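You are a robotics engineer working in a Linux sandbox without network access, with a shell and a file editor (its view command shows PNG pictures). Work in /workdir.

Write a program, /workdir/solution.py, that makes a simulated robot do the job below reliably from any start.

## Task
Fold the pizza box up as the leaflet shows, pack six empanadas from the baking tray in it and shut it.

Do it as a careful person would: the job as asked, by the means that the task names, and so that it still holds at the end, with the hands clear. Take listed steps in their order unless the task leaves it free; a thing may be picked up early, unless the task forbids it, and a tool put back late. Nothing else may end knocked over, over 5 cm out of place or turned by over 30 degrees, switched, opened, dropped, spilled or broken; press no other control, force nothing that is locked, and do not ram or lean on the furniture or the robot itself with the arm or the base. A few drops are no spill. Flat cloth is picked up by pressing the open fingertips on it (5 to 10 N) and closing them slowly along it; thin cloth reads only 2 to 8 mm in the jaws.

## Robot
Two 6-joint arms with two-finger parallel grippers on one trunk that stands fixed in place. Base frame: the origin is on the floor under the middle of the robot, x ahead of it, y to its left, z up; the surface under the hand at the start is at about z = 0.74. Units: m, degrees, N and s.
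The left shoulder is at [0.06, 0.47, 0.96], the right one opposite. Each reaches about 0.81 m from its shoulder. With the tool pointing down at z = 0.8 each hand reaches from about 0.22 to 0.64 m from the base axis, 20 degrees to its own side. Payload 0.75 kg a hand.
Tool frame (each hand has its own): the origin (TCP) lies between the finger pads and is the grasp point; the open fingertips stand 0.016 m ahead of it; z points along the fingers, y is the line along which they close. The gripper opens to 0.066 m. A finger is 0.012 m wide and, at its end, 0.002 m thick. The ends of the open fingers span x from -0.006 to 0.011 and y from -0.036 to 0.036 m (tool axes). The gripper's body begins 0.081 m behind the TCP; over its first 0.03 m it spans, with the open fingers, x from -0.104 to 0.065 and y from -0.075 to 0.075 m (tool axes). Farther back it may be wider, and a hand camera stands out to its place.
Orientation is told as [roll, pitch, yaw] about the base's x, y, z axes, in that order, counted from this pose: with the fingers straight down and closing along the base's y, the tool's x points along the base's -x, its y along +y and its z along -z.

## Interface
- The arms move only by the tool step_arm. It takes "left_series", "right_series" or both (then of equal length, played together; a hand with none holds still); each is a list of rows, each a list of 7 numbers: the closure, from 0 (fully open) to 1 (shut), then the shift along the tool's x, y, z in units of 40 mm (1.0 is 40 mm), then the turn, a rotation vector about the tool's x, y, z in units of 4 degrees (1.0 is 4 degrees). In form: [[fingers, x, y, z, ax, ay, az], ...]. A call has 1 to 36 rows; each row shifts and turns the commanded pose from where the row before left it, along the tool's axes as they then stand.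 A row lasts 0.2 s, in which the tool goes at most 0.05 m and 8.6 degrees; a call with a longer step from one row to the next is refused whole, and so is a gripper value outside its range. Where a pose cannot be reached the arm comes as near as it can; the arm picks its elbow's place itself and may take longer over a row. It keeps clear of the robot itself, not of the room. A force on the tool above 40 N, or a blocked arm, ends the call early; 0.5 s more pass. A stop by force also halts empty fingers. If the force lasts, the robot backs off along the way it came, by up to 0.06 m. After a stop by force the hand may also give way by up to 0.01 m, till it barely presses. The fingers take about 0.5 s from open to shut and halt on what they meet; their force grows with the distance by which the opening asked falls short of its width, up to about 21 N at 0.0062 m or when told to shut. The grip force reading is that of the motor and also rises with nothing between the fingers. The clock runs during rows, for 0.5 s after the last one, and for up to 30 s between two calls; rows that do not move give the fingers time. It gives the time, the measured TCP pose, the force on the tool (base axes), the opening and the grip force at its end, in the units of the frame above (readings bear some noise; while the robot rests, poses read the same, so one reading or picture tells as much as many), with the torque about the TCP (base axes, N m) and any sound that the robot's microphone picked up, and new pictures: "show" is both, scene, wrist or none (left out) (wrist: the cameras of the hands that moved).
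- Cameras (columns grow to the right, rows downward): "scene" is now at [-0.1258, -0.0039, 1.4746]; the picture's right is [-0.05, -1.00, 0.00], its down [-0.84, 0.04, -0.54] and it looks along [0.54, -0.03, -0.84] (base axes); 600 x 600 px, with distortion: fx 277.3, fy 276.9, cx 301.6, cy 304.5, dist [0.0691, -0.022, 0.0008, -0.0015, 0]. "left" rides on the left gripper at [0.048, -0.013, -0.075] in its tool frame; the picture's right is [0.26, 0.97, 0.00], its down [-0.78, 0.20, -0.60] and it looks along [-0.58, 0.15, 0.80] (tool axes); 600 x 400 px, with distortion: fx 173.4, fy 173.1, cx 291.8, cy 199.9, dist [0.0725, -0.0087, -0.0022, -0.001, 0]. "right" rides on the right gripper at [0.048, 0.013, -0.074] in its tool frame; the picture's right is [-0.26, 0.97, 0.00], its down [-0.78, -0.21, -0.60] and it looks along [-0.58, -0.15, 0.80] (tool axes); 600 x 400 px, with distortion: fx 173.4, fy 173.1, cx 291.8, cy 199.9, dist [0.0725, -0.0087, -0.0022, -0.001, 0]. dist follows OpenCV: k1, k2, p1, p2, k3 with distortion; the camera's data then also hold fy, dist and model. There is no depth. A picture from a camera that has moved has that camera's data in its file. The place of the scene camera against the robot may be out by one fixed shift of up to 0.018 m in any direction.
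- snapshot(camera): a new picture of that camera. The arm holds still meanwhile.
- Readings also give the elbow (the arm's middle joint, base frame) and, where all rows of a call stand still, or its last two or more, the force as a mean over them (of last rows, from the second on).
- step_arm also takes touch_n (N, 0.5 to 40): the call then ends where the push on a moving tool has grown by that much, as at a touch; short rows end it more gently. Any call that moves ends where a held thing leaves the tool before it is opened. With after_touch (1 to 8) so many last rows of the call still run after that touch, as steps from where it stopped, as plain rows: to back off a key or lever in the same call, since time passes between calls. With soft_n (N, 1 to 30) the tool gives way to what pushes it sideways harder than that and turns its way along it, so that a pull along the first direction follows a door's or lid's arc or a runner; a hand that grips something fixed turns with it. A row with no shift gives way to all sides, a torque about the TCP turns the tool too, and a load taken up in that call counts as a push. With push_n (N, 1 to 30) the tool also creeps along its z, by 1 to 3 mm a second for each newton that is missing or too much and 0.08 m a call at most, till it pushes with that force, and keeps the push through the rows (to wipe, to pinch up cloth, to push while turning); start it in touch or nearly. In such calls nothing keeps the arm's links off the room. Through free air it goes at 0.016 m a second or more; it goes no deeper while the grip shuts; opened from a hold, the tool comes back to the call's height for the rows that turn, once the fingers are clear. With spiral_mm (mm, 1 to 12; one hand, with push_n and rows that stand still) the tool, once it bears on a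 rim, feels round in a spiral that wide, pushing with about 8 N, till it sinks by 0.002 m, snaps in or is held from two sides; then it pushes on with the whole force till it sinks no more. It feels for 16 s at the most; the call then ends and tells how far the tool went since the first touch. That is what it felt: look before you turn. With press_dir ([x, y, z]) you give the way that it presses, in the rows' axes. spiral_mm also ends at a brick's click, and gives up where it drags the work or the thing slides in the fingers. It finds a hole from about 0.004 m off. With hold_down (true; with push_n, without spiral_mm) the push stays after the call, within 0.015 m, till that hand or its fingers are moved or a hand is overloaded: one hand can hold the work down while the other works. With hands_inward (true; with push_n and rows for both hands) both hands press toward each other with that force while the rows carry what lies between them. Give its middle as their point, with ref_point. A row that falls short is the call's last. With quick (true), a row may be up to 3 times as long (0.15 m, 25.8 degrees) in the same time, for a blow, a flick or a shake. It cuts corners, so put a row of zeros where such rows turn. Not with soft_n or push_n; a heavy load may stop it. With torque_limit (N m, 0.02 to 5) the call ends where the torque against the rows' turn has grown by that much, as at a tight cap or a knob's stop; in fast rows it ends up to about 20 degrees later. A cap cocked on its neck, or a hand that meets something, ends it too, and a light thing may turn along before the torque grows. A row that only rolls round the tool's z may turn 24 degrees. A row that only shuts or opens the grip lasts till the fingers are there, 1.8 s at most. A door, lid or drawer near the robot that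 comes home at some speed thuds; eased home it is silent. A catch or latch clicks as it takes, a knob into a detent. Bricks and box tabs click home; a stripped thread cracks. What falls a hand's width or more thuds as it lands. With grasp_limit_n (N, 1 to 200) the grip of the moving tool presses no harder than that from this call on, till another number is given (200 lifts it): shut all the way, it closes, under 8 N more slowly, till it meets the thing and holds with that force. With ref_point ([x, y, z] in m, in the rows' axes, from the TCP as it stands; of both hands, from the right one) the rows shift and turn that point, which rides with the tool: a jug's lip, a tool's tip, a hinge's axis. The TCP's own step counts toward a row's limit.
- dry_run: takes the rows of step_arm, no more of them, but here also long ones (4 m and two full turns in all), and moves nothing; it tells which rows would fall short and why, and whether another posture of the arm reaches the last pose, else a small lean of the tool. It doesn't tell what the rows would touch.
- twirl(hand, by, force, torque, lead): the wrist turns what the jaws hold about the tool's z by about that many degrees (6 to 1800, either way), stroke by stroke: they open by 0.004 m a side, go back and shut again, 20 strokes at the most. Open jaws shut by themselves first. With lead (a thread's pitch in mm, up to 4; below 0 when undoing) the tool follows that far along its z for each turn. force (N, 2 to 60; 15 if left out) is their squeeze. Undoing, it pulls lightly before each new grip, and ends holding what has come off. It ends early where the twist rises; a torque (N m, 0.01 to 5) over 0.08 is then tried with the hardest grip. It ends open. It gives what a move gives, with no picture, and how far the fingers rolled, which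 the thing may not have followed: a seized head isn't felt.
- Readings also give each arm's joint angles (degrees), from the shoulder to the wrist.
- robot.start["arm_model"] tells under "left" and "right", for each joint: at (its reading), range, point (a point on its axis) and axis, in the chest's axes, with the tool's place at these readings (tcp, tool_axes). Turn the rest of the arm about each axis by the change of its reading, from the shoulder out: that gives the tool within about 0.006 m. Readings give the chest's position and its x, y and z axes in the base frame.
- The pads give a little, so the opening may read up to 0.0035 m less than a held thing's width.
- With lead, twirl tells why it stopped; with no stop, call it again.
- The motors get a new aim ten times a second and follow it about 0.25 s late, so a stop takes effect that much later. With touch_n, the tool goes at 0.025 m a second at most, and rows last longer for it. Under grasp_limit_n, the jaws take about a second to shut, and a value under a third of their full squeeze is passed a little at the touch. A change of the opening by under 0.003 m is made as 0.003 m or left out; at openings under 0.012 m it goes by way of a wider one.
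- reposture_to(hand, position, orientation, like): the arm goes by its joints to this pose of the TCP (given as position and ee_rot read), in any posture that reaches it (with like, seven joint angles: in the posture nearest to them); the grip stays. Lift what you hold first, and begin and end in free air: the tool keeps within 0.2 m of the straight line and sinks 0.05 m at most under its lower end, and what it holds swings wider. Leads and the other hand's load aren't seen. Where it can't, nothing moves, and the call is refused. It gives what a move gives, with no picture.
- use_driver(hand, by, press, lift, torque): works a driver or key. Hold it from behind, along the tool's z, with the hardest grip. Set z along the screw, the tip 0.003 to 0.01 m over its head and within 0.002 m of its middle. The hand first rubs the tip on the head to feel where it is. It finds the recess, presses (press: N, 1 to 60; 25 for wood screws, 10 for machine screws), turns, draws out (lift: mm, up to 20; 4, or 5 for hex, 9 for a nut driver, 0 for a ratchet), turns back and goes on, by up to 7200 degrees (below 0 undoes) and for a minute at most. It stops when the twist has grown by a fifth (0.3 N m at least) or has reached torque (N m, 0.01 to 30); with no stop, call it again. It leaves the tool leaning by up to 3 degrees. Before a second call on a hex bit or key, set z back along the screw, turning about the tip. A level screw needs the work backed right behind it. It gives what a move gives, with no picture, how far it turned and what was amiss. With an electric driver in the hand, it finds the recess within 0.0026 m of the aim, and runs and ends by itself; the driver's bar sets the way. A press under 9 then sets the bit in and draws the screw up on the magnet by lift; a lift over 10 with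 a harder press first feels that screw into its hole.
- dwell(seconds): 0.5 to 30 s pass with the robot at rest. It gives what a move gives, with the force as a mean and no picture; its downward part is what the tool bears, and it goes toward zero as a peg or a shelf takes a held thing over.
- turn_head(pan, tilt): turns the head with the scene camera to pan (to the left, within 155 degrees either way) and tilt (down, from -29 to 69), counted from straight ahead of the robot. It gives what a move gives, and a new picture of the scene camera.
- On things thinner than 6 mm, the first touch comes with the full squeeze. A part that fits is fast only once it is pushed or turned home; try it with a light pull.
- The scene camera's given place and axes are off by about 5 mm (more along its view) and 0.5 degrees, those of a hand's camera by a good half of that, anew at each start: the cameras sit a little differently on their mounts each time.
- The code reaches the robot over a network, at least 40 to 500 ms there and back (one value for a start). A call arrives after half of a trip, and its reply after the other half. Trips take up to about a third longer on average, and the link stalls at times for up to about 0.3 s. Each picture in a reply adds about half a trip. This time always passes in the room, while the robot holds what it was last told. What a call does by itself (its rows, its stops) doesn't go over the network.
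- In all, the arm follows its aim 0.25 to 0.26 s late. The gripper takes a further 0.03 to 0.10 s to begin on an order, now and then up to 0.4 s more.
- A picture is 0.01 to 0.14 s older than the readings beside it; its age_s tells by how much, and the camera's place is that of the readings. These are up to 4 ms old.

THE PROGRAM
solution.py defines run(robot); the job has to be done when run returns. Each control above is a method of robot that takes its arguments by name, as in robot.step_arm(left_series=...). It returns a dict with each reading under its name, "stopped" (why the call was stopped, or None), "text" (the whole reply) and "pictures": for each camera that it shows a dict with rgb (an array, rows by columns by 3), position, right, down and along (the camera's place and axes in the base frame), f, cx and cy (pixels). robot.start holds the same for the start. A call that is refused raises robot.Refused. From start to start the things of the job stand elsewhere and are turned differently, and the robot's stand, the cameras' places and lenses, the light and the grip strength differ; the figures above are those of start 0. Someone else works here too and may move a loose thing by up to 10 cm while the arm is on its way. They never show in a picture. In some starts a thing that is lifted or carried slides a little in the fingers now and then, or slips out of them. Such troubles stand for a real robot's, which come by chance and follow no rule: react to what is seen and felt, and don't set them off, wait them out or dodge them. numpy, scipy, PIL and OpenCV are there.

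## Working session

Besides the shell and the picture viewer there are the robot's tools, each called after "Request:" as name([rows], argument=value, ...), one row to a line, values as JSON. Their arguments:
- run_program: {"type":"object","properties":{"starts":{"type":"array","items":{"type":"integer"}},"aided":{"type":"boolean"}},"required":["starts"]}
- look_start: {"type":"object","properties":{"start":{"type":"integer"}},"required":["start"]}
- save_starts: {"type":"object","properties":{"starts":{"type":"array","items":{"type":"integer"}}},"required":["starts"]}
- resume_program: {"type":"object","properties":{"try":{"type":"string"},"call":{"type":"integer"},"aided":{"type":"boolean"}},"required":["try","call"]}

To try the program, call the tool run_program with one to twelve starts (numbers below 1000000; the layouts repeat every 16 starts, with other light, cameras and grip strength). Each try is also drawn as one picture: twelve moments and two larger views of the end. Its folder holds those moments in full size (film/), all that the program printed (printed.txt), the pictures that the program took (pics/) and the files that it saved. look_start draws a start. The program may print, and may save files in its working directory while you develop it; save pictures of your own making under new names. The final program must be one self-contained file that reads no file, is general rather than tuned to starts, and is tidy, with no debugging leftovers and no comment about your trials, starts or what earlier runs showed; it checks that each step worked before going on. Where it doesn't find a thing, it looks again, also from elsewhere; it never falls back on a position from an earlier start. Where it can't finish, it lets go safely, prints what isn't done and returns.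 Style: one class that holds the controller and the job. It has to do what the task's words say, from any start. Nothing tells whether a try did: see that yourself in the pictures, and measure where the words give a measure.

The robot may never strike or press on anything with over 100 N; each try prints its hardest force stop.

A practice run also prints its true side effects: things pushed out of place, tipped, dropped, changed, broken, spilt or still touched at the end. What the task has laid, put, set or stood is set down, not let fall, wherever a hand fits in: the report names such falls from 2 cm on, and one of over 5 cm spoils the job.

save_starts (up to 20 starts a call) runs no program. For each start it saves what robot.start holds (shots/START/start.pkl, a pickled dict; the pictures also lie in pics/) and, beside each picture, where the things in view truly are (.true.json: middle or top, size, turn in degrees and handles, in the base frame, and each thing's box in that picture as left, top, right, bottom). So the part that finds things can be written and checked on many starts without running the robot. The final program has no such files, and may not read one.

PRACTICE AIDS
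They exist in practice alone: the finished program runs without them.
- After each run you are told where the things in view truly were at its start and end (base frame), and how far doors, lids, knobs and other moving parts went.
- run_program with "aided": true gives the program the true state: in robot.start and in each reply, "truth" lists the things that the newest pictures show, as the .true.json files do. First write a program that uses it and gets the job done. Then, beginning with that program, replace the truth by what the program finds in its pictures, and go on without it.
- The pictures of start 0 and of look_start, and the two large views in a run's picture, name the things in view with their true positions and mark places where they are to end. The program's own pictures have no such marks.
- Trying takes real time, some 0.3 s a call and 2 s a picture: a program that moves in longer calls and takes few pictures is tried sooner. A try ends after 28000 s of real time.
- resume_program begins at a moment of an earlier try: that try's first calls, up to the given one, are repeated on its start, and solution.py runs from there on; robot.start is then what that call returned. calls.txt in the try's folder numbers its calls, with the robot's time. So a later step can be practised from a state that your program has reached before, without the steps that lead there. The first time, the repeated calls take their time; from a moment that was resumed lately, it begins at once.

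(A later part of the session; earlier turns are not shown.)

```bash
cd /workdir; for d in runs/090_*; do echo "$d: $(grep -E '^== |GIVEUP|ERROR|FORCED' $d/log.txt | sed -E 's/== ([0-9]) t=([0-9]+).*/\1:\2/' | cut -c1-70 | tr '\n' ' ')"; grep -h ' 67:' $d/log.txt | sed -E 's/ +/ /g; s/>>//g' | cut -c1-300; done
```

```text
runs/090_start112: 0:97 1:462 2:610 3:649 4:746 5:809 6:1273 7:1323 8:1541 GIVEUP shut the lid the lid does not stay shut shut GIVEUP shut the lid the lid does not stay shut shut 
 [90 63 61 0,-0] [90 64 61 0,-0] 67: [90 65 61 0,-0] 69: [85 73 64 0,-2] 71: [85 75 67 3,-10] 75: [86 80 68 9,-15] 79: [86 80 68 9,-16] 83: [86 80 67 9,-18] 85: [85 76 66 9,-17] 86: [84 70 66 7,-13] 87: [90 59 65 7,-11] [85 68 65 7,-11]
 [88 67 61 1,-1] [85 71 61 1,-1] 67: [85 72 61 1,-1] 69: [85 73 66 3,-2] 71: [85 75 76 6,-7] 75: [86 80 76 11,-12] 79: [86 81 75 14,-15] ['FORCE'] 83: [84 69 76 20,-19] 85: [84 68 74 17,-20] 86: [83 64 74 16,-18] 87: [91 58 74 14,-16] [91 62 74 14,-16] ['slip']
 [84 69 61 1,9] [84 69 61 1,9] 67: [85 71 61 1,9] 69: [85 73 66 2,-3] 71: [85 75 74 4,-9] 75: [86 81 74 8,-13] ['FORCE'] 79: [85 72 74 16,-20] ['FORCE'] 83: [84 70 75 18,-24] ['FORCE'] 85: [83 64 75 19,-26] ['FORCE'] 86: [83 64 74 17,-24] ['FORCE'] 87: [90 57 74 17,-23] ['FORCE'] [90 61 74 17,-21]
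 [87 68 61 4,-1] [87 69 61 4,-1] 67: [86 70 61 4,-1] 69: [85 74 67 6,-3] 71: [86 78 73 8,-9] 75: [86 81 73 14,-14] 79: [86 81 72 17,-17] ['FORCE'] 83: [85 71 74 22,-21] ['FORCE'] 85: [83 64 74 25,-27] ['FORCE'] 86: [83 64 74 24,-25] ['FORCE'] 87: [90 58 74 23,-23] ['FORCE'] [89 62 74 24,-20]
 [86 68 61 2,-0] [85 71 61 2,-0] 67: [85 72 61 2,-0] 69: [85 73 65 2,-1] 71: [85 76 68 5,-9] 75: [86 80 67 9,-14] 79: [86 81 66 12,-17] ['FORCE'] 83: [85 71 68 17,-20] ['FORCE'] 85: [83 64 68 18,-26] 86: [83 65 64 17,-25] ['FORCE'] 87: [83 64 67 17,-24] ['FORCE'] [90 63 67 17,-23]
 [86 69 61 3,-0] [85 70 61 3,-0] 67: [85 71 61 3,-0] 69: [85 73 64 4,-1] 71: [85 74 72 8,-7] 75: [86 80 72 12,-12] 79: [86 80 71 13,-14] 83: [86 80 70 13,-17] ['FORCE'] 85: [83 65 73 19,-20] 86: [83 65 69 15,-17] ['FORCE'] 87: [84 62 73 15,-17] ['FORCE'] [89 61 72 16,-16]
runs/090_start114: 0:102 1:437 2:616 3:657 4:756 5:822 6:1233 7:1299 8:1524 GIVEUP shut the lid the box is not where it should be shut inspect hov GIVEUP shut the lid the lid does not stay shut shut 
 r1.3 67:-4/0/28,29 [75 -2,1]
 [91 63 61 1,-0] [91 63 61 1,-0] 67: [91 65 61 1,-0] 69: [86 71 63 2,1] 71: [85 73 74 5,-3] 75: [86 80 74 9,-8] 79: [86 80 73 10,-10] 83: [86 80 72 10,-11] ['FORCE'] 85: [83 64 76 15,-14] 86: [83 64 72 11,-11] 87: [91 57 72 9,-8] [90 61 72 10,-7]
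 [84 69 58 3,0] [85 69 58 3,1] 67: [85 71 58 3,1] 69: [85 72 60 3,1] 71: [85 74 67 7,-5] 75: [86 80 66 11,-10] ['FORCE'] 79: [85 71 67 17,-16] 83: [86 80 64 15,-19] ['FORCE'] 85: [83 65 67 19,-23] ['FORCE'] 86: [83 64 66 18,-22] ['FORCE'] 87: [90 57 66 18,-20] ['FORCE'] [90 60 66 18,-18]
 [85 69 62 2,-0] [85 70 62 2,-0] 67: [86 70 62 2,-0] 69: [86 71 62 2,1] 71: [85 74 68 5,-5] 75: [86 80 68 8,-9] 79: [86 80 66 10,-12] ['FORCE'] 83: [84 67 68 16,-17] ['FORCE'] 85: [82 63 68 16,-19] ['FORCE'] 86: [83 63 68 14,-18] ['FORCE'] 87: [90 57 68 14,-16] ['FORCE'] [90 61 67 14,-15]
 [86 68 62 2,-0] [85 69 62 2,2] 67: [86 70 62 2,2] 69: [85 72 65 3,3] 71: [85 74 72 6,-3] 75: [86 80 71 10,-8] 79: [86 80 71 11,-10] 83: [86 80 70 11,-12] ['FORCE'] 85: [83 65 73 17,-15] 86: [83 64 69 13,-13] ['FORCE'] 87: [90 56 72 13,-12] [91 61 69 14,-11] ['slip']
runs/090_start115: 0:85 1:372 2:556 3:591 4:772 5:831 6:1233 7:1278 8:1474 GIVEUP shut the lid the lid does not stay shut shut GIVEUP shut the lid the lid does not stay shut shut 
 [90 63 60 3,0] [90 63 60 3,0] 67: [90 65 60 3,0] 69: [85 72 62 3,-1] 71: [85 74 66 7,-8] 75: [86 80 66 12,-13] 79: [86 80 65 12,-14] 83: [86 80 64 11,-16] ['FORCE'] 85: [82 63 67 16,-19] 86: [83 64 63 13,-16] 87: [91 58 63 11,-14] [91 62 63 11,-13] ['slip']
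 [87 67 59 2,1] [87 67 59 2,1] 67: [85 71 59 2,1] 69: [85 72 60 2,-2] 71: [85 75 66 5,-9] 75: [86 80 65 8,-13] 79: [86 80 64 10,-16] ['FORCE'] 83: [84 70 66 15,-20] ['FORCE'] 85: [82 63 66 16,-24] ['FORCE'] 86: [83 63 65 15,-23] ['FORCE'] 87: [90 57 65 13,-20] ['FORCE'] [90 60 65 14,-17]
 [86 68 60 3,-1] [86 69 60 3,-1] 67: [85 71 60 3,-1] 69: [85 72 62 3,-2] 71: [85 74 67 7,-9] 75: [86 80 66 11,-14] 79: [86 80 65 13,-16] ['FORCE'] 83: [84 67 67 18,-21] ['FORCE'] 85: [82 63 67 17,-22] 86: [84 63 63 16,-20] 87: [91 58 63 14,-18] [91 62 63 15,-18] ['slip']
 [85 69 60 3,1] [85 69 60 3,1] 67: [85 71 60 3,1] 69: [85 72 61 3,-1] 71: [85 75 65 6,-9] 75: [86 80 64 8,-13] ['FORCE'] 79: [85 72 65 15,-19] 83: [86 80 62 14,-22] ['FORCE'] 85: [83 66 65 18,-25] ['FORCE'] 86: [83 64 64 15,-24] ['FORCE'] 87: [90 58 64 16,-22] ['FORCE'] [90 61 64 16,-21]
 [86 69 60 3,1] [86 69 60 3,1] 67: [85 71 60 3,1] 69: [85 73 62 4,-2] 71: [85 75 66 7,-10] 75: [86 80 65 10,-13] 79: [86 80 64 13,-17] ['FORCE'] 83: [85 71 66 18,-20] ['FORCE'] 85: [83 64 66 19,-25] 86: [83 65 61 17,-24] ['FORCE'] 87: [83 64 65 17,-24] ['FORCE'] [90 62 64 17,-23]
 [86 69 60 2,-0] [85 69 60 2,-0] 67: [85 71 60 2,-0] 69: [85 73 61 2,-1] 71: [85 75 66 7,-10] 75: [86 80 65 11,-14] 79: [86 80 64 13,-16] ['FORCE'] 83: [84 68 66 19,-21] ['FORCE'] 85: [83 63 65 18,-22] 86: [86 62 61 16,-21] ['FORCE'] 87: [86 61 65 16,-21] [91 62 61 16,-19] ['slip']
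runs/090_start116: 0:90 1:509 2:638 3:673 4:763 5:821 6:1243 7:1298 8:1491 FORCED 2 GIVEUP shut the lid the lid does not stay shut shut GIVEUP shut the lid the lid does not stay shut shut 
 r1.4 67:-5/0/25,26 [77 2,0]
 [90 63 59 5,1] [90 64 59 5,1] 67: [90 66 59 5,1] 69: [85 73 64 5,-1] 71: [85 75 70 9,-8] 75: [86 80 69 14,-12]
 [88 66 59 5,1] [86 69 59 5,1] 67: [85 71 59 5,1] 69: [85 72 62 6,-0] 71: [85 75 66 10,-6] 75: [86 80 65 15,-11] 79: [86 80 64 18,-14] ['FORCE'] 83: [84 70 66 23,-18] ['FORCE'] 85: [84 70 66 19,-18] 86: [83 64 62 21,-18] ['FORCE'] 87: [83 63 65 21,-18] ['FORCE'] [90 62 65 21,-17]
 [86 68 59 1,1] [86 69 59 1,1] 67: [85 72 59 1,1] 69: [85 73 60 1,-1] 71: [85 75 64 3,-8] 75: [86 80 63 8,-13] 79: [86 80 62 9,-14] 83: [86 80 61 8,-17] ['FORCE'] 85: [83 66 64 14,-20] ['FORCE'] 86: [83 64 63 10,-17] ['FORCE'] 87: [90 58 63 10,-16] [90 62 59 11,-15] ['slip']
 [87 68 58 2,1] [87 68 58 2,1] 67: [85 72 58 2,1] 69: [85 74 62 2,-1] 71: [86 77 63 5,-9] 75: [86 80 62 12,-14] 79: [86 81 60 14,-17] ['FORCE'] 83: [85 73 63 18,-20] ['FORCE'] 85: [83 65 62 20,-26] ['FORCE'] 86: [83 65 62 18,-24] ['FORCE'] 87: [90 60 61 18,-22] [91 64 57 19,-21] ['slip']
 [86 69 58 1,0] [86 69 58 1,0] 67: [85 72 58 1,0] 69: [85 73 62 1,-1] 71: [85 76 66 4,-8] 75: [86 80 64 7,-12] ['FORCE'] 79: [85 73 65 14,-18] ['FORCE'] 83: [85 75 65 15,-22] ['FORCE'] 85: [83 65 65 18,-26] ['FORCE'] 86: [83 64 65 17,-25] ['FORCE'] 87: [89 59 64 17,-24] ['FORCE'] [89 62 64 17,-22]
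 [86 69 59 2,0] [86 70 59 2,0] 67: [85 72 59 2,0] 69: [85 74 60 3,-3] 71: [85 76 62 6,-9] 75: [86 80 61 9,-13] 79: [86 80 59 12,-16] ['FORCE'] 83: [85 71 62 17,-21] ['FORCE'] 85: [84 66 61 18,-26] ['FORCE'] 86: [83 65 61 17,-25] ['FORCE'] 87: [90 59 60 17,-24] ['FORCE'] [90 63 60 17,-22]
runs/090_start117: 0:95 1:443 2:578 3:615 4:716 5:777 6:1158 7:1216 8:1430 FORCED 2 GIVEUP shut the lid the lid does not stay shut shut GIVEUP shut the lid the box is not where it should be shut inspect hov 
 [90 63 62 2,-0] [90 64 62 2,-0] 67: [90 65 62 2,-0] 69: [85 72 66 3,-1] 71: [85 74 72 6,-7] 75: [86 80 72 11,-12]
 [87 67 62 3,1] [87 68 62 3,1] 67: [86 70 62 3,1] 69: [85 73 65 4,-1] 71: [85 75 71 7,-6] 75: [86 80 71 12,-10] 79: [86 80 70 14,-13] ['FORCE'] 83: [84 67 71 19,-18] ['FORCE'] 85: [82 63 71 18,-19] ['FORCE'] 86: [83 63 71 17,-17] ['FORCE'] 87: [90 57 71 16,-15] ['FORCE'] [90 61 71 16,-14]
 [86 68 62 3,1] [86 68 62 3,1] 67: [85 71 62 3,1] 69: [85 73 64 3,-2] 71: [85 75 67 7,-9] 75: [86 80 66 13,-14] 79: [86 80 66 14,-15] 83: [86 80 64 14,-18] ['FORCE'] 85: [83 66 67 19,-21] 86: [83 65 63 15,-18] 87: [91 59 63 14,-16] [90 63 63 15,-16] ['slip']
runs/090_start118: 0:106 1:499 2:688 3:744 4:852 GIVEUP fold the back ears in an ear does not stay in: ('back ear', 1)  GIVEUP fold the back ears in an ear does not stay in: ('back ear', -1) 
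runs/090_start119: 0:97 1:472 2:620 3:658 4:750 5:813 6:1130 7:1192 8:1399 GIVEUP shut the lid the box is not where it should be shut inspect hov GIVEUP shut the lid the box is not where it should be shut swing hover 
 [90 63 62 3,0] [90 63 62 3,0] 67: [90 65 62 3,0] 69: [85 72 66 3,0] 71: [85 74 72 7,-7] 75: [86 80 72 11,-12] 79: [86 80 71 12,-13] 83: [86 80 70 12,-15] ['FORCE'] 85: [83 64 72 17,-19] 86: [83 65 69 13,-16] 87: [91 58 69 11,-11] [91 62 69 12,-11] ['slip']
runs/090_start120: 0:101 1:462 2:599 3:637 4:739 5:803 6:1151 7:1213 8:1453 GIVEUP shut the lid the lid does not stay shut shut 9:1926 
 [90 63 62 2,-0] [90 64 62 2,-0] 67: [90 65 62 2,-0] 69: [85 72 64 3,-2] 71: [85 74 71 6,-8] 75: [86 79 70 12,-13] 79: [86 80 70 12,-15] 83: [86 80 69 12,-16] ['FORCE'] 85: [82 63 72 15,-18] 86: [85 62 69 13,-16] 87: [91 57 69 11,-11] [91 61 69 12,-9]
 [87 67 62 3,1] [86 69 62 3,1] 67: [85 71 62 3,1] 69: [85 73 64 3,-2] 71: [85 75 70 5,-8] 75: [86 80 69 8,-12] 79: [86 80 68 11,-15] ['FORCE'] 83: [85 71 71 17,-19] ['FORCE'] 85: [83 64 71 19,-26] ['FORCE'] 86: [83 63 70 17,-24] ['FORCE'] 87: [89 58 70 17,-23] ['FORCE'] [90 60 70 18,-21]
 [86 67 62 2,0] [86 68 62 2,0] 67: [85 71 62 2,0] 69: [85 72 63 2,-3] 71: [85 74 71 5,-8] 75: [86 80 70 8,-12] 79: [86 80 69 11,-15] ['FORCE'] 83: [84 69 71 17,-19] ['FORCE'] 85: [82 63 72 18,-23] ['FORCE'] 86: [82 63 71 17,-22] ['FORCE'] 87: [90 57 71 17,-20] ['FORCE'] [90 60 71 17,-19]
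 [86 68 62 2,0] [84 70 62 2,0] 67: [85 71 62 2,0] 69: [85 73 63 3,-2] 71: [85 74 70 5,-8] 75: [86 80 68 9,-13] 79: [86 80 68 10,-15] ['FORCE'] 83: [84 69 70 16,-19] ['FORCE'] 85: [82 63 70 17,-21] 86: [83 64 66 15,-19] ['FORCE'] 87: [83 63 69 15,-19] ['FORCE'] [90 61 69 15,-18]
 [86 69 62 2,1] [86 69 62 2,1] 67: [85 71 62 2,1] 69: [85 73 64 3,-2] 71: [85 74 71 6,-7] 75: [86 80 70 10,-12] 79: [86 80 69 10,-13] 83: [86 80 68 11,-16] ['FORCE'] 85: [83 65 71 17,-19] 86: [83 65 67 13,-16] ['FORCE'] 87: [83 63 71 13,-16] ['FORCE'] [90 61 70 14,-15]
runs/090_start121: 0:94 1:381 2:547 3:582 4:673 5:732 6:1060 7:1120 8:1329 GIVEUP shut the lid the lid does not stay shut shut GIVEUP shut the lid the lid does not stay shut shut 
 [90 63 60 2,0] [90 64 60 2,0] 67: [90 65 60 2,0] 69: [85 72 63 3,0] 71: [85 74 71 6,-5] 75: [86 80 70 11,-10] 79: [86 80 70 12,-12] 83: [86 80 69 12,-14] ['FORCE'] 85: [83 64 72 17,-17] 86: [83 64 68 13,-14] 87: [91 57 68 11,-11] [91 61 68 12,-11]
 [87 68 56 2,-1] [87 69 56 2,-1] 67: [85 72 56 2,-1] 69: [85 74 57 2,-2] 71: [86 77 61 5,-8] 75: [86 80 60 10,-13] 79: [86 80 59 13,-16] ['FORCE'] 83: [87 80 60 14,-18] ['FORCE'] 85: [83 65 59 19,-24] 86: [83 66 54 17,-22] ['FORCE'] 87: [83 65 58 16,-22] [91 64 53 17,-21]
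 [86 68 54 2,-2] [85 70 54 2,-2] 67: [85 72 54 2,-2] 69: [85 73 54 2,-2] 71: [85 76 57 5,-8] 75: [86 80 56 9,-13] ['FORCE'] 79: [85 73 56 15,-18] ['FORCE'] 83: [86 76 56 16,-22] ['FORCE'] 85: [83 66 56 19,-26] ['FORCE'] 86: [83 64 54 17,-25] ['FORCE'] 87: [89 59 54 17,-24] ['FORCE'] [89 63 53 18,-23
 [86 68 52 1,-2] [85 70 52 1,-2] 67: [85 71 52 1,-2] 69: [85 73 52 1,-2] 71: [85 74 57 4,-8] 75: [86 80 55 8,-12] 79: [86 80 54 11,-15] ['FORCE'] 83: [84 70 56 17,-19] ['FORCE'] 85: [83 64 55 19,-23] ['FORCE'] 86: [83 64 54 17,-22] ['FORCE'] 87: [89 58 53 17,-21] ['FORCE'] [89 62 52 17,-20]
 [84 70 52 3,0] [84 70 52 3,0] 67: [85 71 52 3,0] 69: [85 72 54 3,-1] 71: [85 74 57 6,-8] 75: [86 80 56 11,-13] 79: [86 80 55 11,-14] ['FORCE'] 83: [84 68 56 17,-19] ['FORCE'] 85: [82 63 56 16,-23] 86: [83 64 52 15,-22] ['FORCE'] 87: [83 63 55 15,-22] [91 62 50 16,-20]
 [84 70 50 2,-2] [85 71 50 2,-2] 67: [85 72 50 2,-2] 69: [85 73 52 2,-2] 71: [85 75 55 5,-10] 75: [86 80 54 8,-13] 79: [86 80 52 12,-17] ['FORCE'] 83: [87 80 53 13,-19] ['FORCE'] 85: [86 80 52 13,-22] ['FORCE'] 86: [86 78 49 13,-19] ['FORCE'] 87: [85 65 48 16,-22] ['FORCE'] [88 64 47 17,-21]
runs/090_start122: 0:89 1:368 2:494 3:529 4:618 5:673 6:963 7:1017 8:1319 GIVEUP shut the lid the lid does not stay shut shut GIVEUP shut the lid the lid does not stay shut shut 
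 [90 63 60 1,-2] [90 64 60 1,-2] 67: [90 64 60 1,-2] 69: [85 72 61 2,-3] 71: [85 74 69 5,-8] 75: [86 80 68 10,-13] 79: [86 80 68 10,-14] 83: [86 80 67 10,-16] ['FORCE'] 85: [83 64 70 15,-18] 86: [83 64 66 12,-16] 87: [91 57 67 10,-14] [90 61 66 11,-13]
 [84 69 60 1,11] [84 69 60 1,11] 67: [84 70 60 1,11] 69: [85 72 61 1,-2] 71: [85 75 66 3,-7] 75: [86 80 64 7,-12] ['FORCE'] 79: [85 72 65 13,-18] ['FORCE'] 83: [85 72 65 15,-21] ['FORCE'] 85: [83 63 65 17,-24] ['FORCE'] 86: [83 63 64 15,-22] ['FORCE'] 87: [90 57 64 15,-21] ['FORCE'] [90 60 64 15,-20
 [86 68 60 0,-2] [86 68 60 0,-2] 67: [85 71 60 0,-2] 69: [85 72 61 0,-2] 71: [85 74 67 4,-9] 75: [86 80 66 8,-13] 79: [86 80 65 10,-15] ['FORCE'] 83: [84 70 67 15,-19] ['FORCE'] 85: [83 64 67 17,-23] ['FORCE'] 86: [83 63 66 15,-22] ['FORCE'] 87: [90 57 66 15,-20] ['FORCE'] [90 60 66 15,-19]
 [86 69 60 0,-1] [86 69 60 0,-1] 67: [86 71 60 0,-1] 69: [85 73 62 1,-1] 71: [85 74 68 4,-8] 75: [86 80 67 7,-12] 79: [86 80 66 9,-14] ['FORCE'] 83: [84 69 68 15,-19] ['FORCE'] 85: [82 63 68 15,-21] 86: [83 64 65 13,-20] ['FORCE'] 87: [83 63 68 13,-19] ['FORCE'] [90 61 68 13,-19]
 [86 68 60 1,-0] [86 69 60 1,-0] 67: [85 71 60 1,-0] 69: [85 72 61 2,-1] 71: [85 74 66 6,-8] 75: [86 80 65 10,-13] 79: [86 80 64 11,-15] ['FORCE'] 83: [85 72 66 13,-18] ['FORCE'] 85: [82 62 66 15,-21] 86: [83 64 62 13,-19] ['FORCE'] 87: [83 62 66 13,-19] [91 62 62 13,-18] ['slip']
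 [84 68 60 3,13] [84 69 60 3,13] 67: [84 70 60 3,13] 69: [85 73 61 3,-1] 71: [85 75 65 5,-9] 75: [86 80 64 8,-12] 79: [86 80 63 11,-15] ['FORCE'] 83: [84 70 65 16,-19] ['FORCE'] 85: [83 64 65 18,-25] ['FORCE'] 86: [83 64 64 16,-23] ['FORCE'] 87: [90 58 64 16,-22] ['FORCE'] [90 61 64 17,-21]
runs/090_start124: 0:95 1:540 2:716 3:765 4:851 5:912 6:1544 7:1602 8:1810 9:2073 
 [90 63 60 5,0] [90 63 60 5,0] 67: [90 64 60 5,0] 69: [86 70 61 5,0] 71: [85 73 69 8,-4] 75: [85 75 69 15,-10] 79: [86 79 68 15,-12] 83: [86 79 67 14,-13] 85: [85 75 67 14,-12] 86: [84 67 66 13,-7] ['FORCE'] 87: [82 62 69 13,-7] [86 65 66 13,-6] ['slip']
 [86 68 58 7,0] [86 69 58 7,0] 67: [85 71 58 7,0] 69: [85 72 60 7,0] 71: [85 74 64 10,-5] 75: [86 80 63 15,-10] 79: [86 80 62 17,-13] ['FORCE'] 83: [84 69 64 22,-18] ['FORCE'] 85: [83 63 64 23,-20] 86: [83 64 60 22,-19] ['FORCE'] 87: [83 63 63 21,-19] ['FORCE'] [89 62 62 22,-18]
 [85 69 60 6,0] [85 69 60 6,0] 67: [85 71 60 6,0] 69: [85 72 62 6,0] 71: [85 74 70 9,-5] 75: [86 80 69 15,-11] 79: [86 80 68 15,-12] ['FORCE'] 83: [85 72 69 18,-16] ['FORCE'] 85: [82 62 70 20,-19] ['FORCE'] 86: [82 63 69 19,-17] ['FORCE'] 87: [90 57 69 18,-15] ['FORCE'] [89 61 69 18,-13]
runs/090_start127: 0:107 1:542 2:708 3:751 4:851 5:924 6:1409 7:1479 8:1727 GIVEUP shut the lid the lid does not stay shut shut ERROR Traceback (most recent call last): 
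 [91 63 56 2,-0] [91 64 56 2,-0] 67: [91 65 56 2,-0] 69: [85 72 59 3,-1] 71: [85 75 63 6,-8] 75: [86 80 62 12,-13] 79: [86 80 62 13,-15] 83: [86 80 61 12,-17] ['FORCE'] 85: [83 64 63 18,-20] 86: [83 65 59 14,-17] 87: [91 58 59 12,-15] [91 62 59 13,-14] ['slip']
 [85 70 55 2,0] [85 70 55 2,0] 67: [85 72 55 2,0] 69: [85 74 56 3,-4] 71: [86 77 59 6,-11] 75: [86 80 57 11,-16] ['FORCE'] 79: [85 74 58 17,-21] ['FORCE'] 83: [85 72 58 20,-26] ['FORCE'] 85: [85 71 58 20,-29] ['FORCE'] 86: [83 65 57 20,-28] ['FORCE'] 87: [89 60 56 20,-27] ['FORCE'] [90 64 56 20,-25]
 [86 69 55 2,-0] [85 70 55 2,-0] 67: [85 72 55 2,-0] 69: [85 73 55 3,-2] 71: [86 76 55 6,-9] 75: [86 80 54 11,-15] 79: [86 80 52 13,-17] ['FORCE'] 83: [85 72 55 18,-21] ['FORCE'] 85: [83 65 54 20,-27] ['FORCE'] 86: [83 65 54 18,-25] ['FORCE'] 87: [90 60 53 18,-24] ['FORCE'] [90 64 52 19,-22]
 [84 70 51 3,-0] [85 71 51 3,-0] 67: [85 72 51 3,-0] 69: [85 73 53 3,-2] 71: [85 76 56 7,-10] 75: [86 80 55 12,-15] 79: [86 80 54 14,-17] ['FORCE'] 83: [86 80 56 15,-19] ['FORCE'] 85: [86 80 55 12,-21] 86: [86 81 53 11,-19] 87: [86 81 53 10,-10] [86 81 53 12,-7] ['slip']
```

```bash
cd /workdir; sed -n '/^== 4/,$p' runs/090_start118/log.txt | cut -c1-170; for s in 119 120 124; do echo "## $s"; sed -n '/^== 8/,$p' runs/090_start$s/log.txt | grep -v ' 67:' | cut -c1-170 | tail -12; done
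```

```text
== 4 t=852.7
L32 t860 l0.68 (371 -118 -1.2) e(-1 2 -0) 
    hold l tip (1 49 7) err (-2 3 -6) F (-9 12 4) w0.0/0 g24
L33 t872 r0.75 (372 -119 -1.0) e(-1 1 -0) be+=-22[-21]
    [-16 -42,17]
L34 t889 r0.65 (329 -102 -6.5) e(-0 1 -1) be+=92[-16]
L35 t894 r0.70 (328 -102 -6.4) e(-1 1 -0) be+=-14[-16]
    [8 -33,27]
L36 t911 r0.67* (309 -98 -17.4) e(1 0 -0) be+=7[8]
L37 t919 r0.65 (309 -97 -17.1) e(-0 1 -0) be+=8[8]
    [126 6,22]
L38 t935 r0.70 (315 -75 -9.9) e(1 0 -1) be+=72[69]
L39 t941 r0.69 (315 -75 -9.9) e(0 0 -1) be+=72[69]
GIVEUP fold the back ears in an ear does not stay in: ('back ear', 1) back_ears sweep
    [172 5,-2]
L40 t978 l0.76 (320 -75 -7.8) e(-0 2 -1) s+=96[91] be+=90[96]
    hold l tip (2 48 4) err (-1 -1 -2) F (-6 7 16) w0.0/0 g24
L41 t989 r0.69 (321 -76 -7.8) e(-0 1 -1) be+=99[96]
L42 t995 r0.76 (320 -78 -7.7) e(-0 -1 -1) s+=96[91] be-=-37[4]
    >>["right hand out of reach, approached as far as the arm can: row 1 (row 1: the arm would meet the robot's body; short by 0.01 m and 0.0 degrees)"] >>["right hand ou
L43 t1012 r0.68 (320 -78 -7.7) e(-0 0 -1) s+=96[91] be-=83[4]
    >>["right hand out of reach, approached as far as the arm can: row 1 (row 1: the arm would meet the robot's body; short by 0.026 m and 1.0 degrees)"] >>["right hand o
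L44 t1028 r0.75 (321 -78 -7.7) e(-0 0 -1) s+=96[91] be-=5[4]
    >>["right hand out of reach, approached as far as the arm can: row 2 (row 2: the arm would meet the robot's body; short by 0.014 m and 0.0 degrees)"] >>["right hand o
L45 t1044 r0.78 (320 -77 -8.0) e(-1 1 -0) s+=96[91] be-=5[4]
GIVEUP fold the back ears in an ear does not stay in: ('back ear', -1) back_ears sweep
    >>["right hand out of reach, approached as far as the arm can: row 4 (row 4: the arm would meet the robot's body; short by 0.015 m and 0.0 degrees)"] >>["right hand o
## 119
L86 t1618 l0.19* (297 78 -12.1) e(-48 -486 -3) top=95[87] back=90[20] lid=57[8] flap=60[48] s+=95[90] fe-=85[90] be-=92[86]
L87 t1623 l0.15* (297 78 -12.1) e(-48 -486 -3) top=95[87] back=90[20] lid=57[8] flap=60[48] s+=95[90] fe-=85[90] be-=92[86]
L88 t1625 l0.15* (297 78 -12.1) e(-48 -486 -3) top=95[87] back=90[20] lid=57[8] flap=60[48] s+=95[90] fe-=85[90] be-=92[86]
L89 t1629 l0.21* (297 78 -12.1) e(-48 -486 -3) top=95[87] back=90[20] lid=57[8] flap=60[48] s+=95[90] fe-=85[90] be-=92[86]
L90 t1634 l0.16* (297 78 -12.1) e(-48 -486 -3) top=95[87] back=90[20] lid=57[8] flap=60[48] s+=95[90] fe-=85[90] be-=92[86]
L91 t1636 l0.15* (297 78 -12.1) e(-48 -486 -3) top=95[87] back=90[20] lid=57[8] flap=60[48] s+=95[90] fe-=85[90] be-=92[86]
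L92 t1640 l0.21* (297 78 -12.1) e(-48 -486 -3) top=95[87] back=90[20] lid=57[8] flap=60[48] s+=95[90] fe-=85[90] be-=92[86]
L93 t1645 l0.13* (297 78 -12.1) e(-48 -486 -3) top=95[87] back=90[20] lid=57[8] flap=60[48] s+=95[90] fe-=85[90] be-=92[86]
L94 t1648 l0.16* (297 78 -12.1) e(-48 -486 -3) top=95[87] back=90[20] lid=57[8] flap=60[48] s+=95[90] fe-=85[90] be-=92[86]
L95 t1651 l0.22* (297 78 -12.1) e(-48 -486 -3) top=95[87] back=90[20] lid=57[8] flap=60[48] s+=95[90] fe-=85[90] be-=92[86]
GIVEUP shut the lid the box is not where it should be shut swing hover
   
## 120
    swung r tip (1 -28 103) err (1 -1 -2) F (-5 -7 3) w0.0/0 g20
    [87 63 62 93 93 1,1]
L77 t1776 l0.70 (370 55 -5.9) e(-2 -0 0) top=96[90] back=90[86] lid=60[63] flap=59[62] s-=86[90] fe-=83[90] w+=99[93]
L78 t1835 l0.55 (383 39 -5.0) e(-2 -1 0) top=96[90] back=53[86] lid=43[47] flap=61[62] fe-=82[90] be-=94[90] w+=99[93]
L79 t1844 l0.58 (384 39 -4.9) e(-1 -0 0) top=96[90] back=53[86] lid=43[47] fe-=82[90] be-=94[90] w+=99[93]
    swung r tip (0 -28 103) err (0 -1 -1) F (-7 -9 2) w0.0/0 g20
    [86 63 62 92 92 1,1]
L80 t1864 l0.66 (383 40 -5.0) e(-2 -1 -0) top=96[90] back=90[86] lid=59[63] flap=59[62] s-=86[90] fe-=83[90] be-=94[90] w+=99[92]
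L81 t1921 l0.57 (393 27 -4.1) e(-4 0 -0) top=96[90] back=89[86] lid=91[47] flap=90[62] fe-=82[90] be-=94[90] w+=99[92]
   
== 9 t=1926.7
   
## 124
    swung r tip (2 -29 104) err (2 -3 -1) F (-5 -9 3) w0.0/0 g25
    [86 60 58 95 88 6,4]
L91 t1925 l0.62 (355 55 -5.2) e(-7 -0 1) top=96[91] inner=93[88] back=92[86] lid=54[61] flap=59[58] s+=94[90] fe-=83[90]
L92 t1980 l0.59 (372 38 -4.1) e(-5 -1 1) top=96[91] inner=93[89] back=51[86] lid=43[61] flap=60[60] s+=95[90] fe-=83[90]
L93 t1989 l0.58 (373 37 -4.0) e(-4 -2 1) top=96[91] inner=93[89] back=51[86] lid=43[61] s+=94[90] fe-=83[90]
    swung r tip (2 -29 104) err (2 -2 -0) F (-5 -8 2) w0.0/0 g25
    [85 62 60 93 88 4,3]
L94 t2007 l0.62 (371 40 -4.2) e(-6 -0 1) top=96[91] inner=93[89] back=89[85] lid=58[62] flap=58[60] s+=94[90] fe-=82[90]
L95 t2068 l0.53 (385 29 -3.6) e(-4 1 0) top=96[90] inner=93[89] back=92[85] lid=91[62] flap=90[60] s+=94[90] fe-=83[90]
   
== 9 t=2073.1
   
```

```bash
cd /workdir; sed -n '/^== 8/,$p' runs/090_start119/log.txt | grep -v ' 67:' | cut -c1-170 | head -14; echo; sed -n '/^== 3/,/^== 4/p' runs/090_start118/log.txt | cut -c1-130 | tail -5; sed -n '/^== 8/,$p' runs/090_start117/log.txt | grep -v ' 67:' | cut -c1-170 | sed -n '8,22p'; for d in runs/090_*; do echo -n "$(grep -c stroked $d/log.txt) "; done; grep -h -A1 stroked runs/090_*/log.txt | cut -c1-150
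```

```text
== 8 t=1399.8
L66 t1405 l0.73 (343 -2 0.6) e(-2 -0 1) top=96[91] inner=93[88] s+=95[91]
    swung r tip (-2 -25 107) err (-2 2 3) F (-6 -7 4) w0.0/0 g19
    [90 57 62 93 95 2,2]
L67 t1434 l0.67 (342 0 0.5) e(-3 -0 1) top=96[90] back=92[90] lid=56[57] flap=60[62] s+=95[91] fe-=85[90]
L68 t1486 l0.15* (342 0 0.5) e(22 -90 13) top=96[90] back=90[83] lid=90[63] flap=90[61] s+=95[91] fe-=85[90]
L69 t1491 l0.56* (317 82 -12.3) e(-4 -9 -0) top=96[90] back=84[74] lid=49[58] flap=60[61] s+=95[91] fe-=85[90]
L70 t1497 l0.51 (311 73 -12.1) e(-9 -17 -0) top=96[90] back=103[74] lid=70[58] flap=69[61] s+=95[91] fe-=85[90]
L71 t1506 l0.13* (297 78 -12.1) e(-24 -13 -0) top=95[90] back=103[74] lid=69[46] flap=71[61] s+=95[91] fe-=85[90]
    swung r tip (0 -30 103) err (-0 -3 -2) F (-5 -10 3) w0.0/0 g19 >>['FORCE']
    [86 60 61 ? 94 29,3]
L72 t1529 l0.28* (297 78 -12.1) e(-24 -125 1) top=95[87] back=90[57] lid=57[52] flap=60[61] s+=95[91] fe-=85[90]
L73 t1534 l0.25* (297 78 -12.1) e(-25 -144 2) top=95[87] back=90[60] lid=57[54] flap=60[61] s+=95[91] fe-=85[90]
L74 t1540 l0.22* (297 78 -12.1) e(-46 -478 -11) top=95[87] back=90[60] lid=57[54] flap=60[61] s+=95[90] fe-=85[90] be-=92[86]

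    seat l tip (1 107 52) err (0 -0 -0) F (-3 3 38) w50.2/50 g0
    [91 88 2,-3]
L31 t853 l0.66 (372 -117 -1.2) e(-1 3 -0) front=89[89] top=80[91] inner=99[88] s+=94[90]
   
== 4 t=852.7
L70 t1510 l0.58 (350 20 -5.9) e(-1 0 0) top=97[90] back=46[90] fe-=84[90] be+=94[89]
    swung r tip (-0 -28 105) err (-0 -1 0) F (-5 -8 3) w0.0/0 g25
    [88 60 62 88 93 1,1]
L71 t1528 l0.67 (348 20 -6.0) e(-3 -1 0) top=97[90] back=92[88] lid=57[61] flap=60[62] fe-=84[90] be+=94[90]
L72 t1590 l0.57 (361 8 -4.8) e(-3 -0 0) top=97[90] back=50[88] lid=44[61] flap=61[62] fe-=83[90]
L73 t1598 l0.61 (364 7 -4.7) e(0 -0 0) top=97[90] back=49[88] lid=44[61] fe-=83[90] be+=93[89]
    swung r tip (1 -30 104) err (1 -3 -1) F (-6 -8 3) w0.0/0 g25
    [87 62 62 88 92 -0,0]
L74 t1617 l0.71 (362 7 -5.0) e(-3 -1 0) top=97[90] back=91[87] lid=58[63] flap=60[62] fe-=83[90]
L75 t1666 l0.50 (358 41 -6.9) e(-4 -17 0) top=97[90] back=97[81] lid=46[61] flap=59[60] fe-=83[90] be+=93[89]
GIVEUP shut the lid the lid does not stay shut shut
L76 t1682 l0.24* (360 40 -6.7) e(-2 -17 0) top=97[90] back=98[81] fe-=83[90] be+=93[89]
    swung r tip (1 -29 103) err (1 -2 -1) F (-6 -9 3) w0.0/0 g24 >>['FORCE']
    [85 62 60 88 91 8,8]
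L77 t1702 l0.05* (360 40 -6.7) e(1 -141 1) top=97[81] inner=91[98] back=90[43] lid=57[44] flap=60[60] fe-=83[90] be+=93[87]
0 0 0 0 0 0 0 0 0 0 0 0 
```

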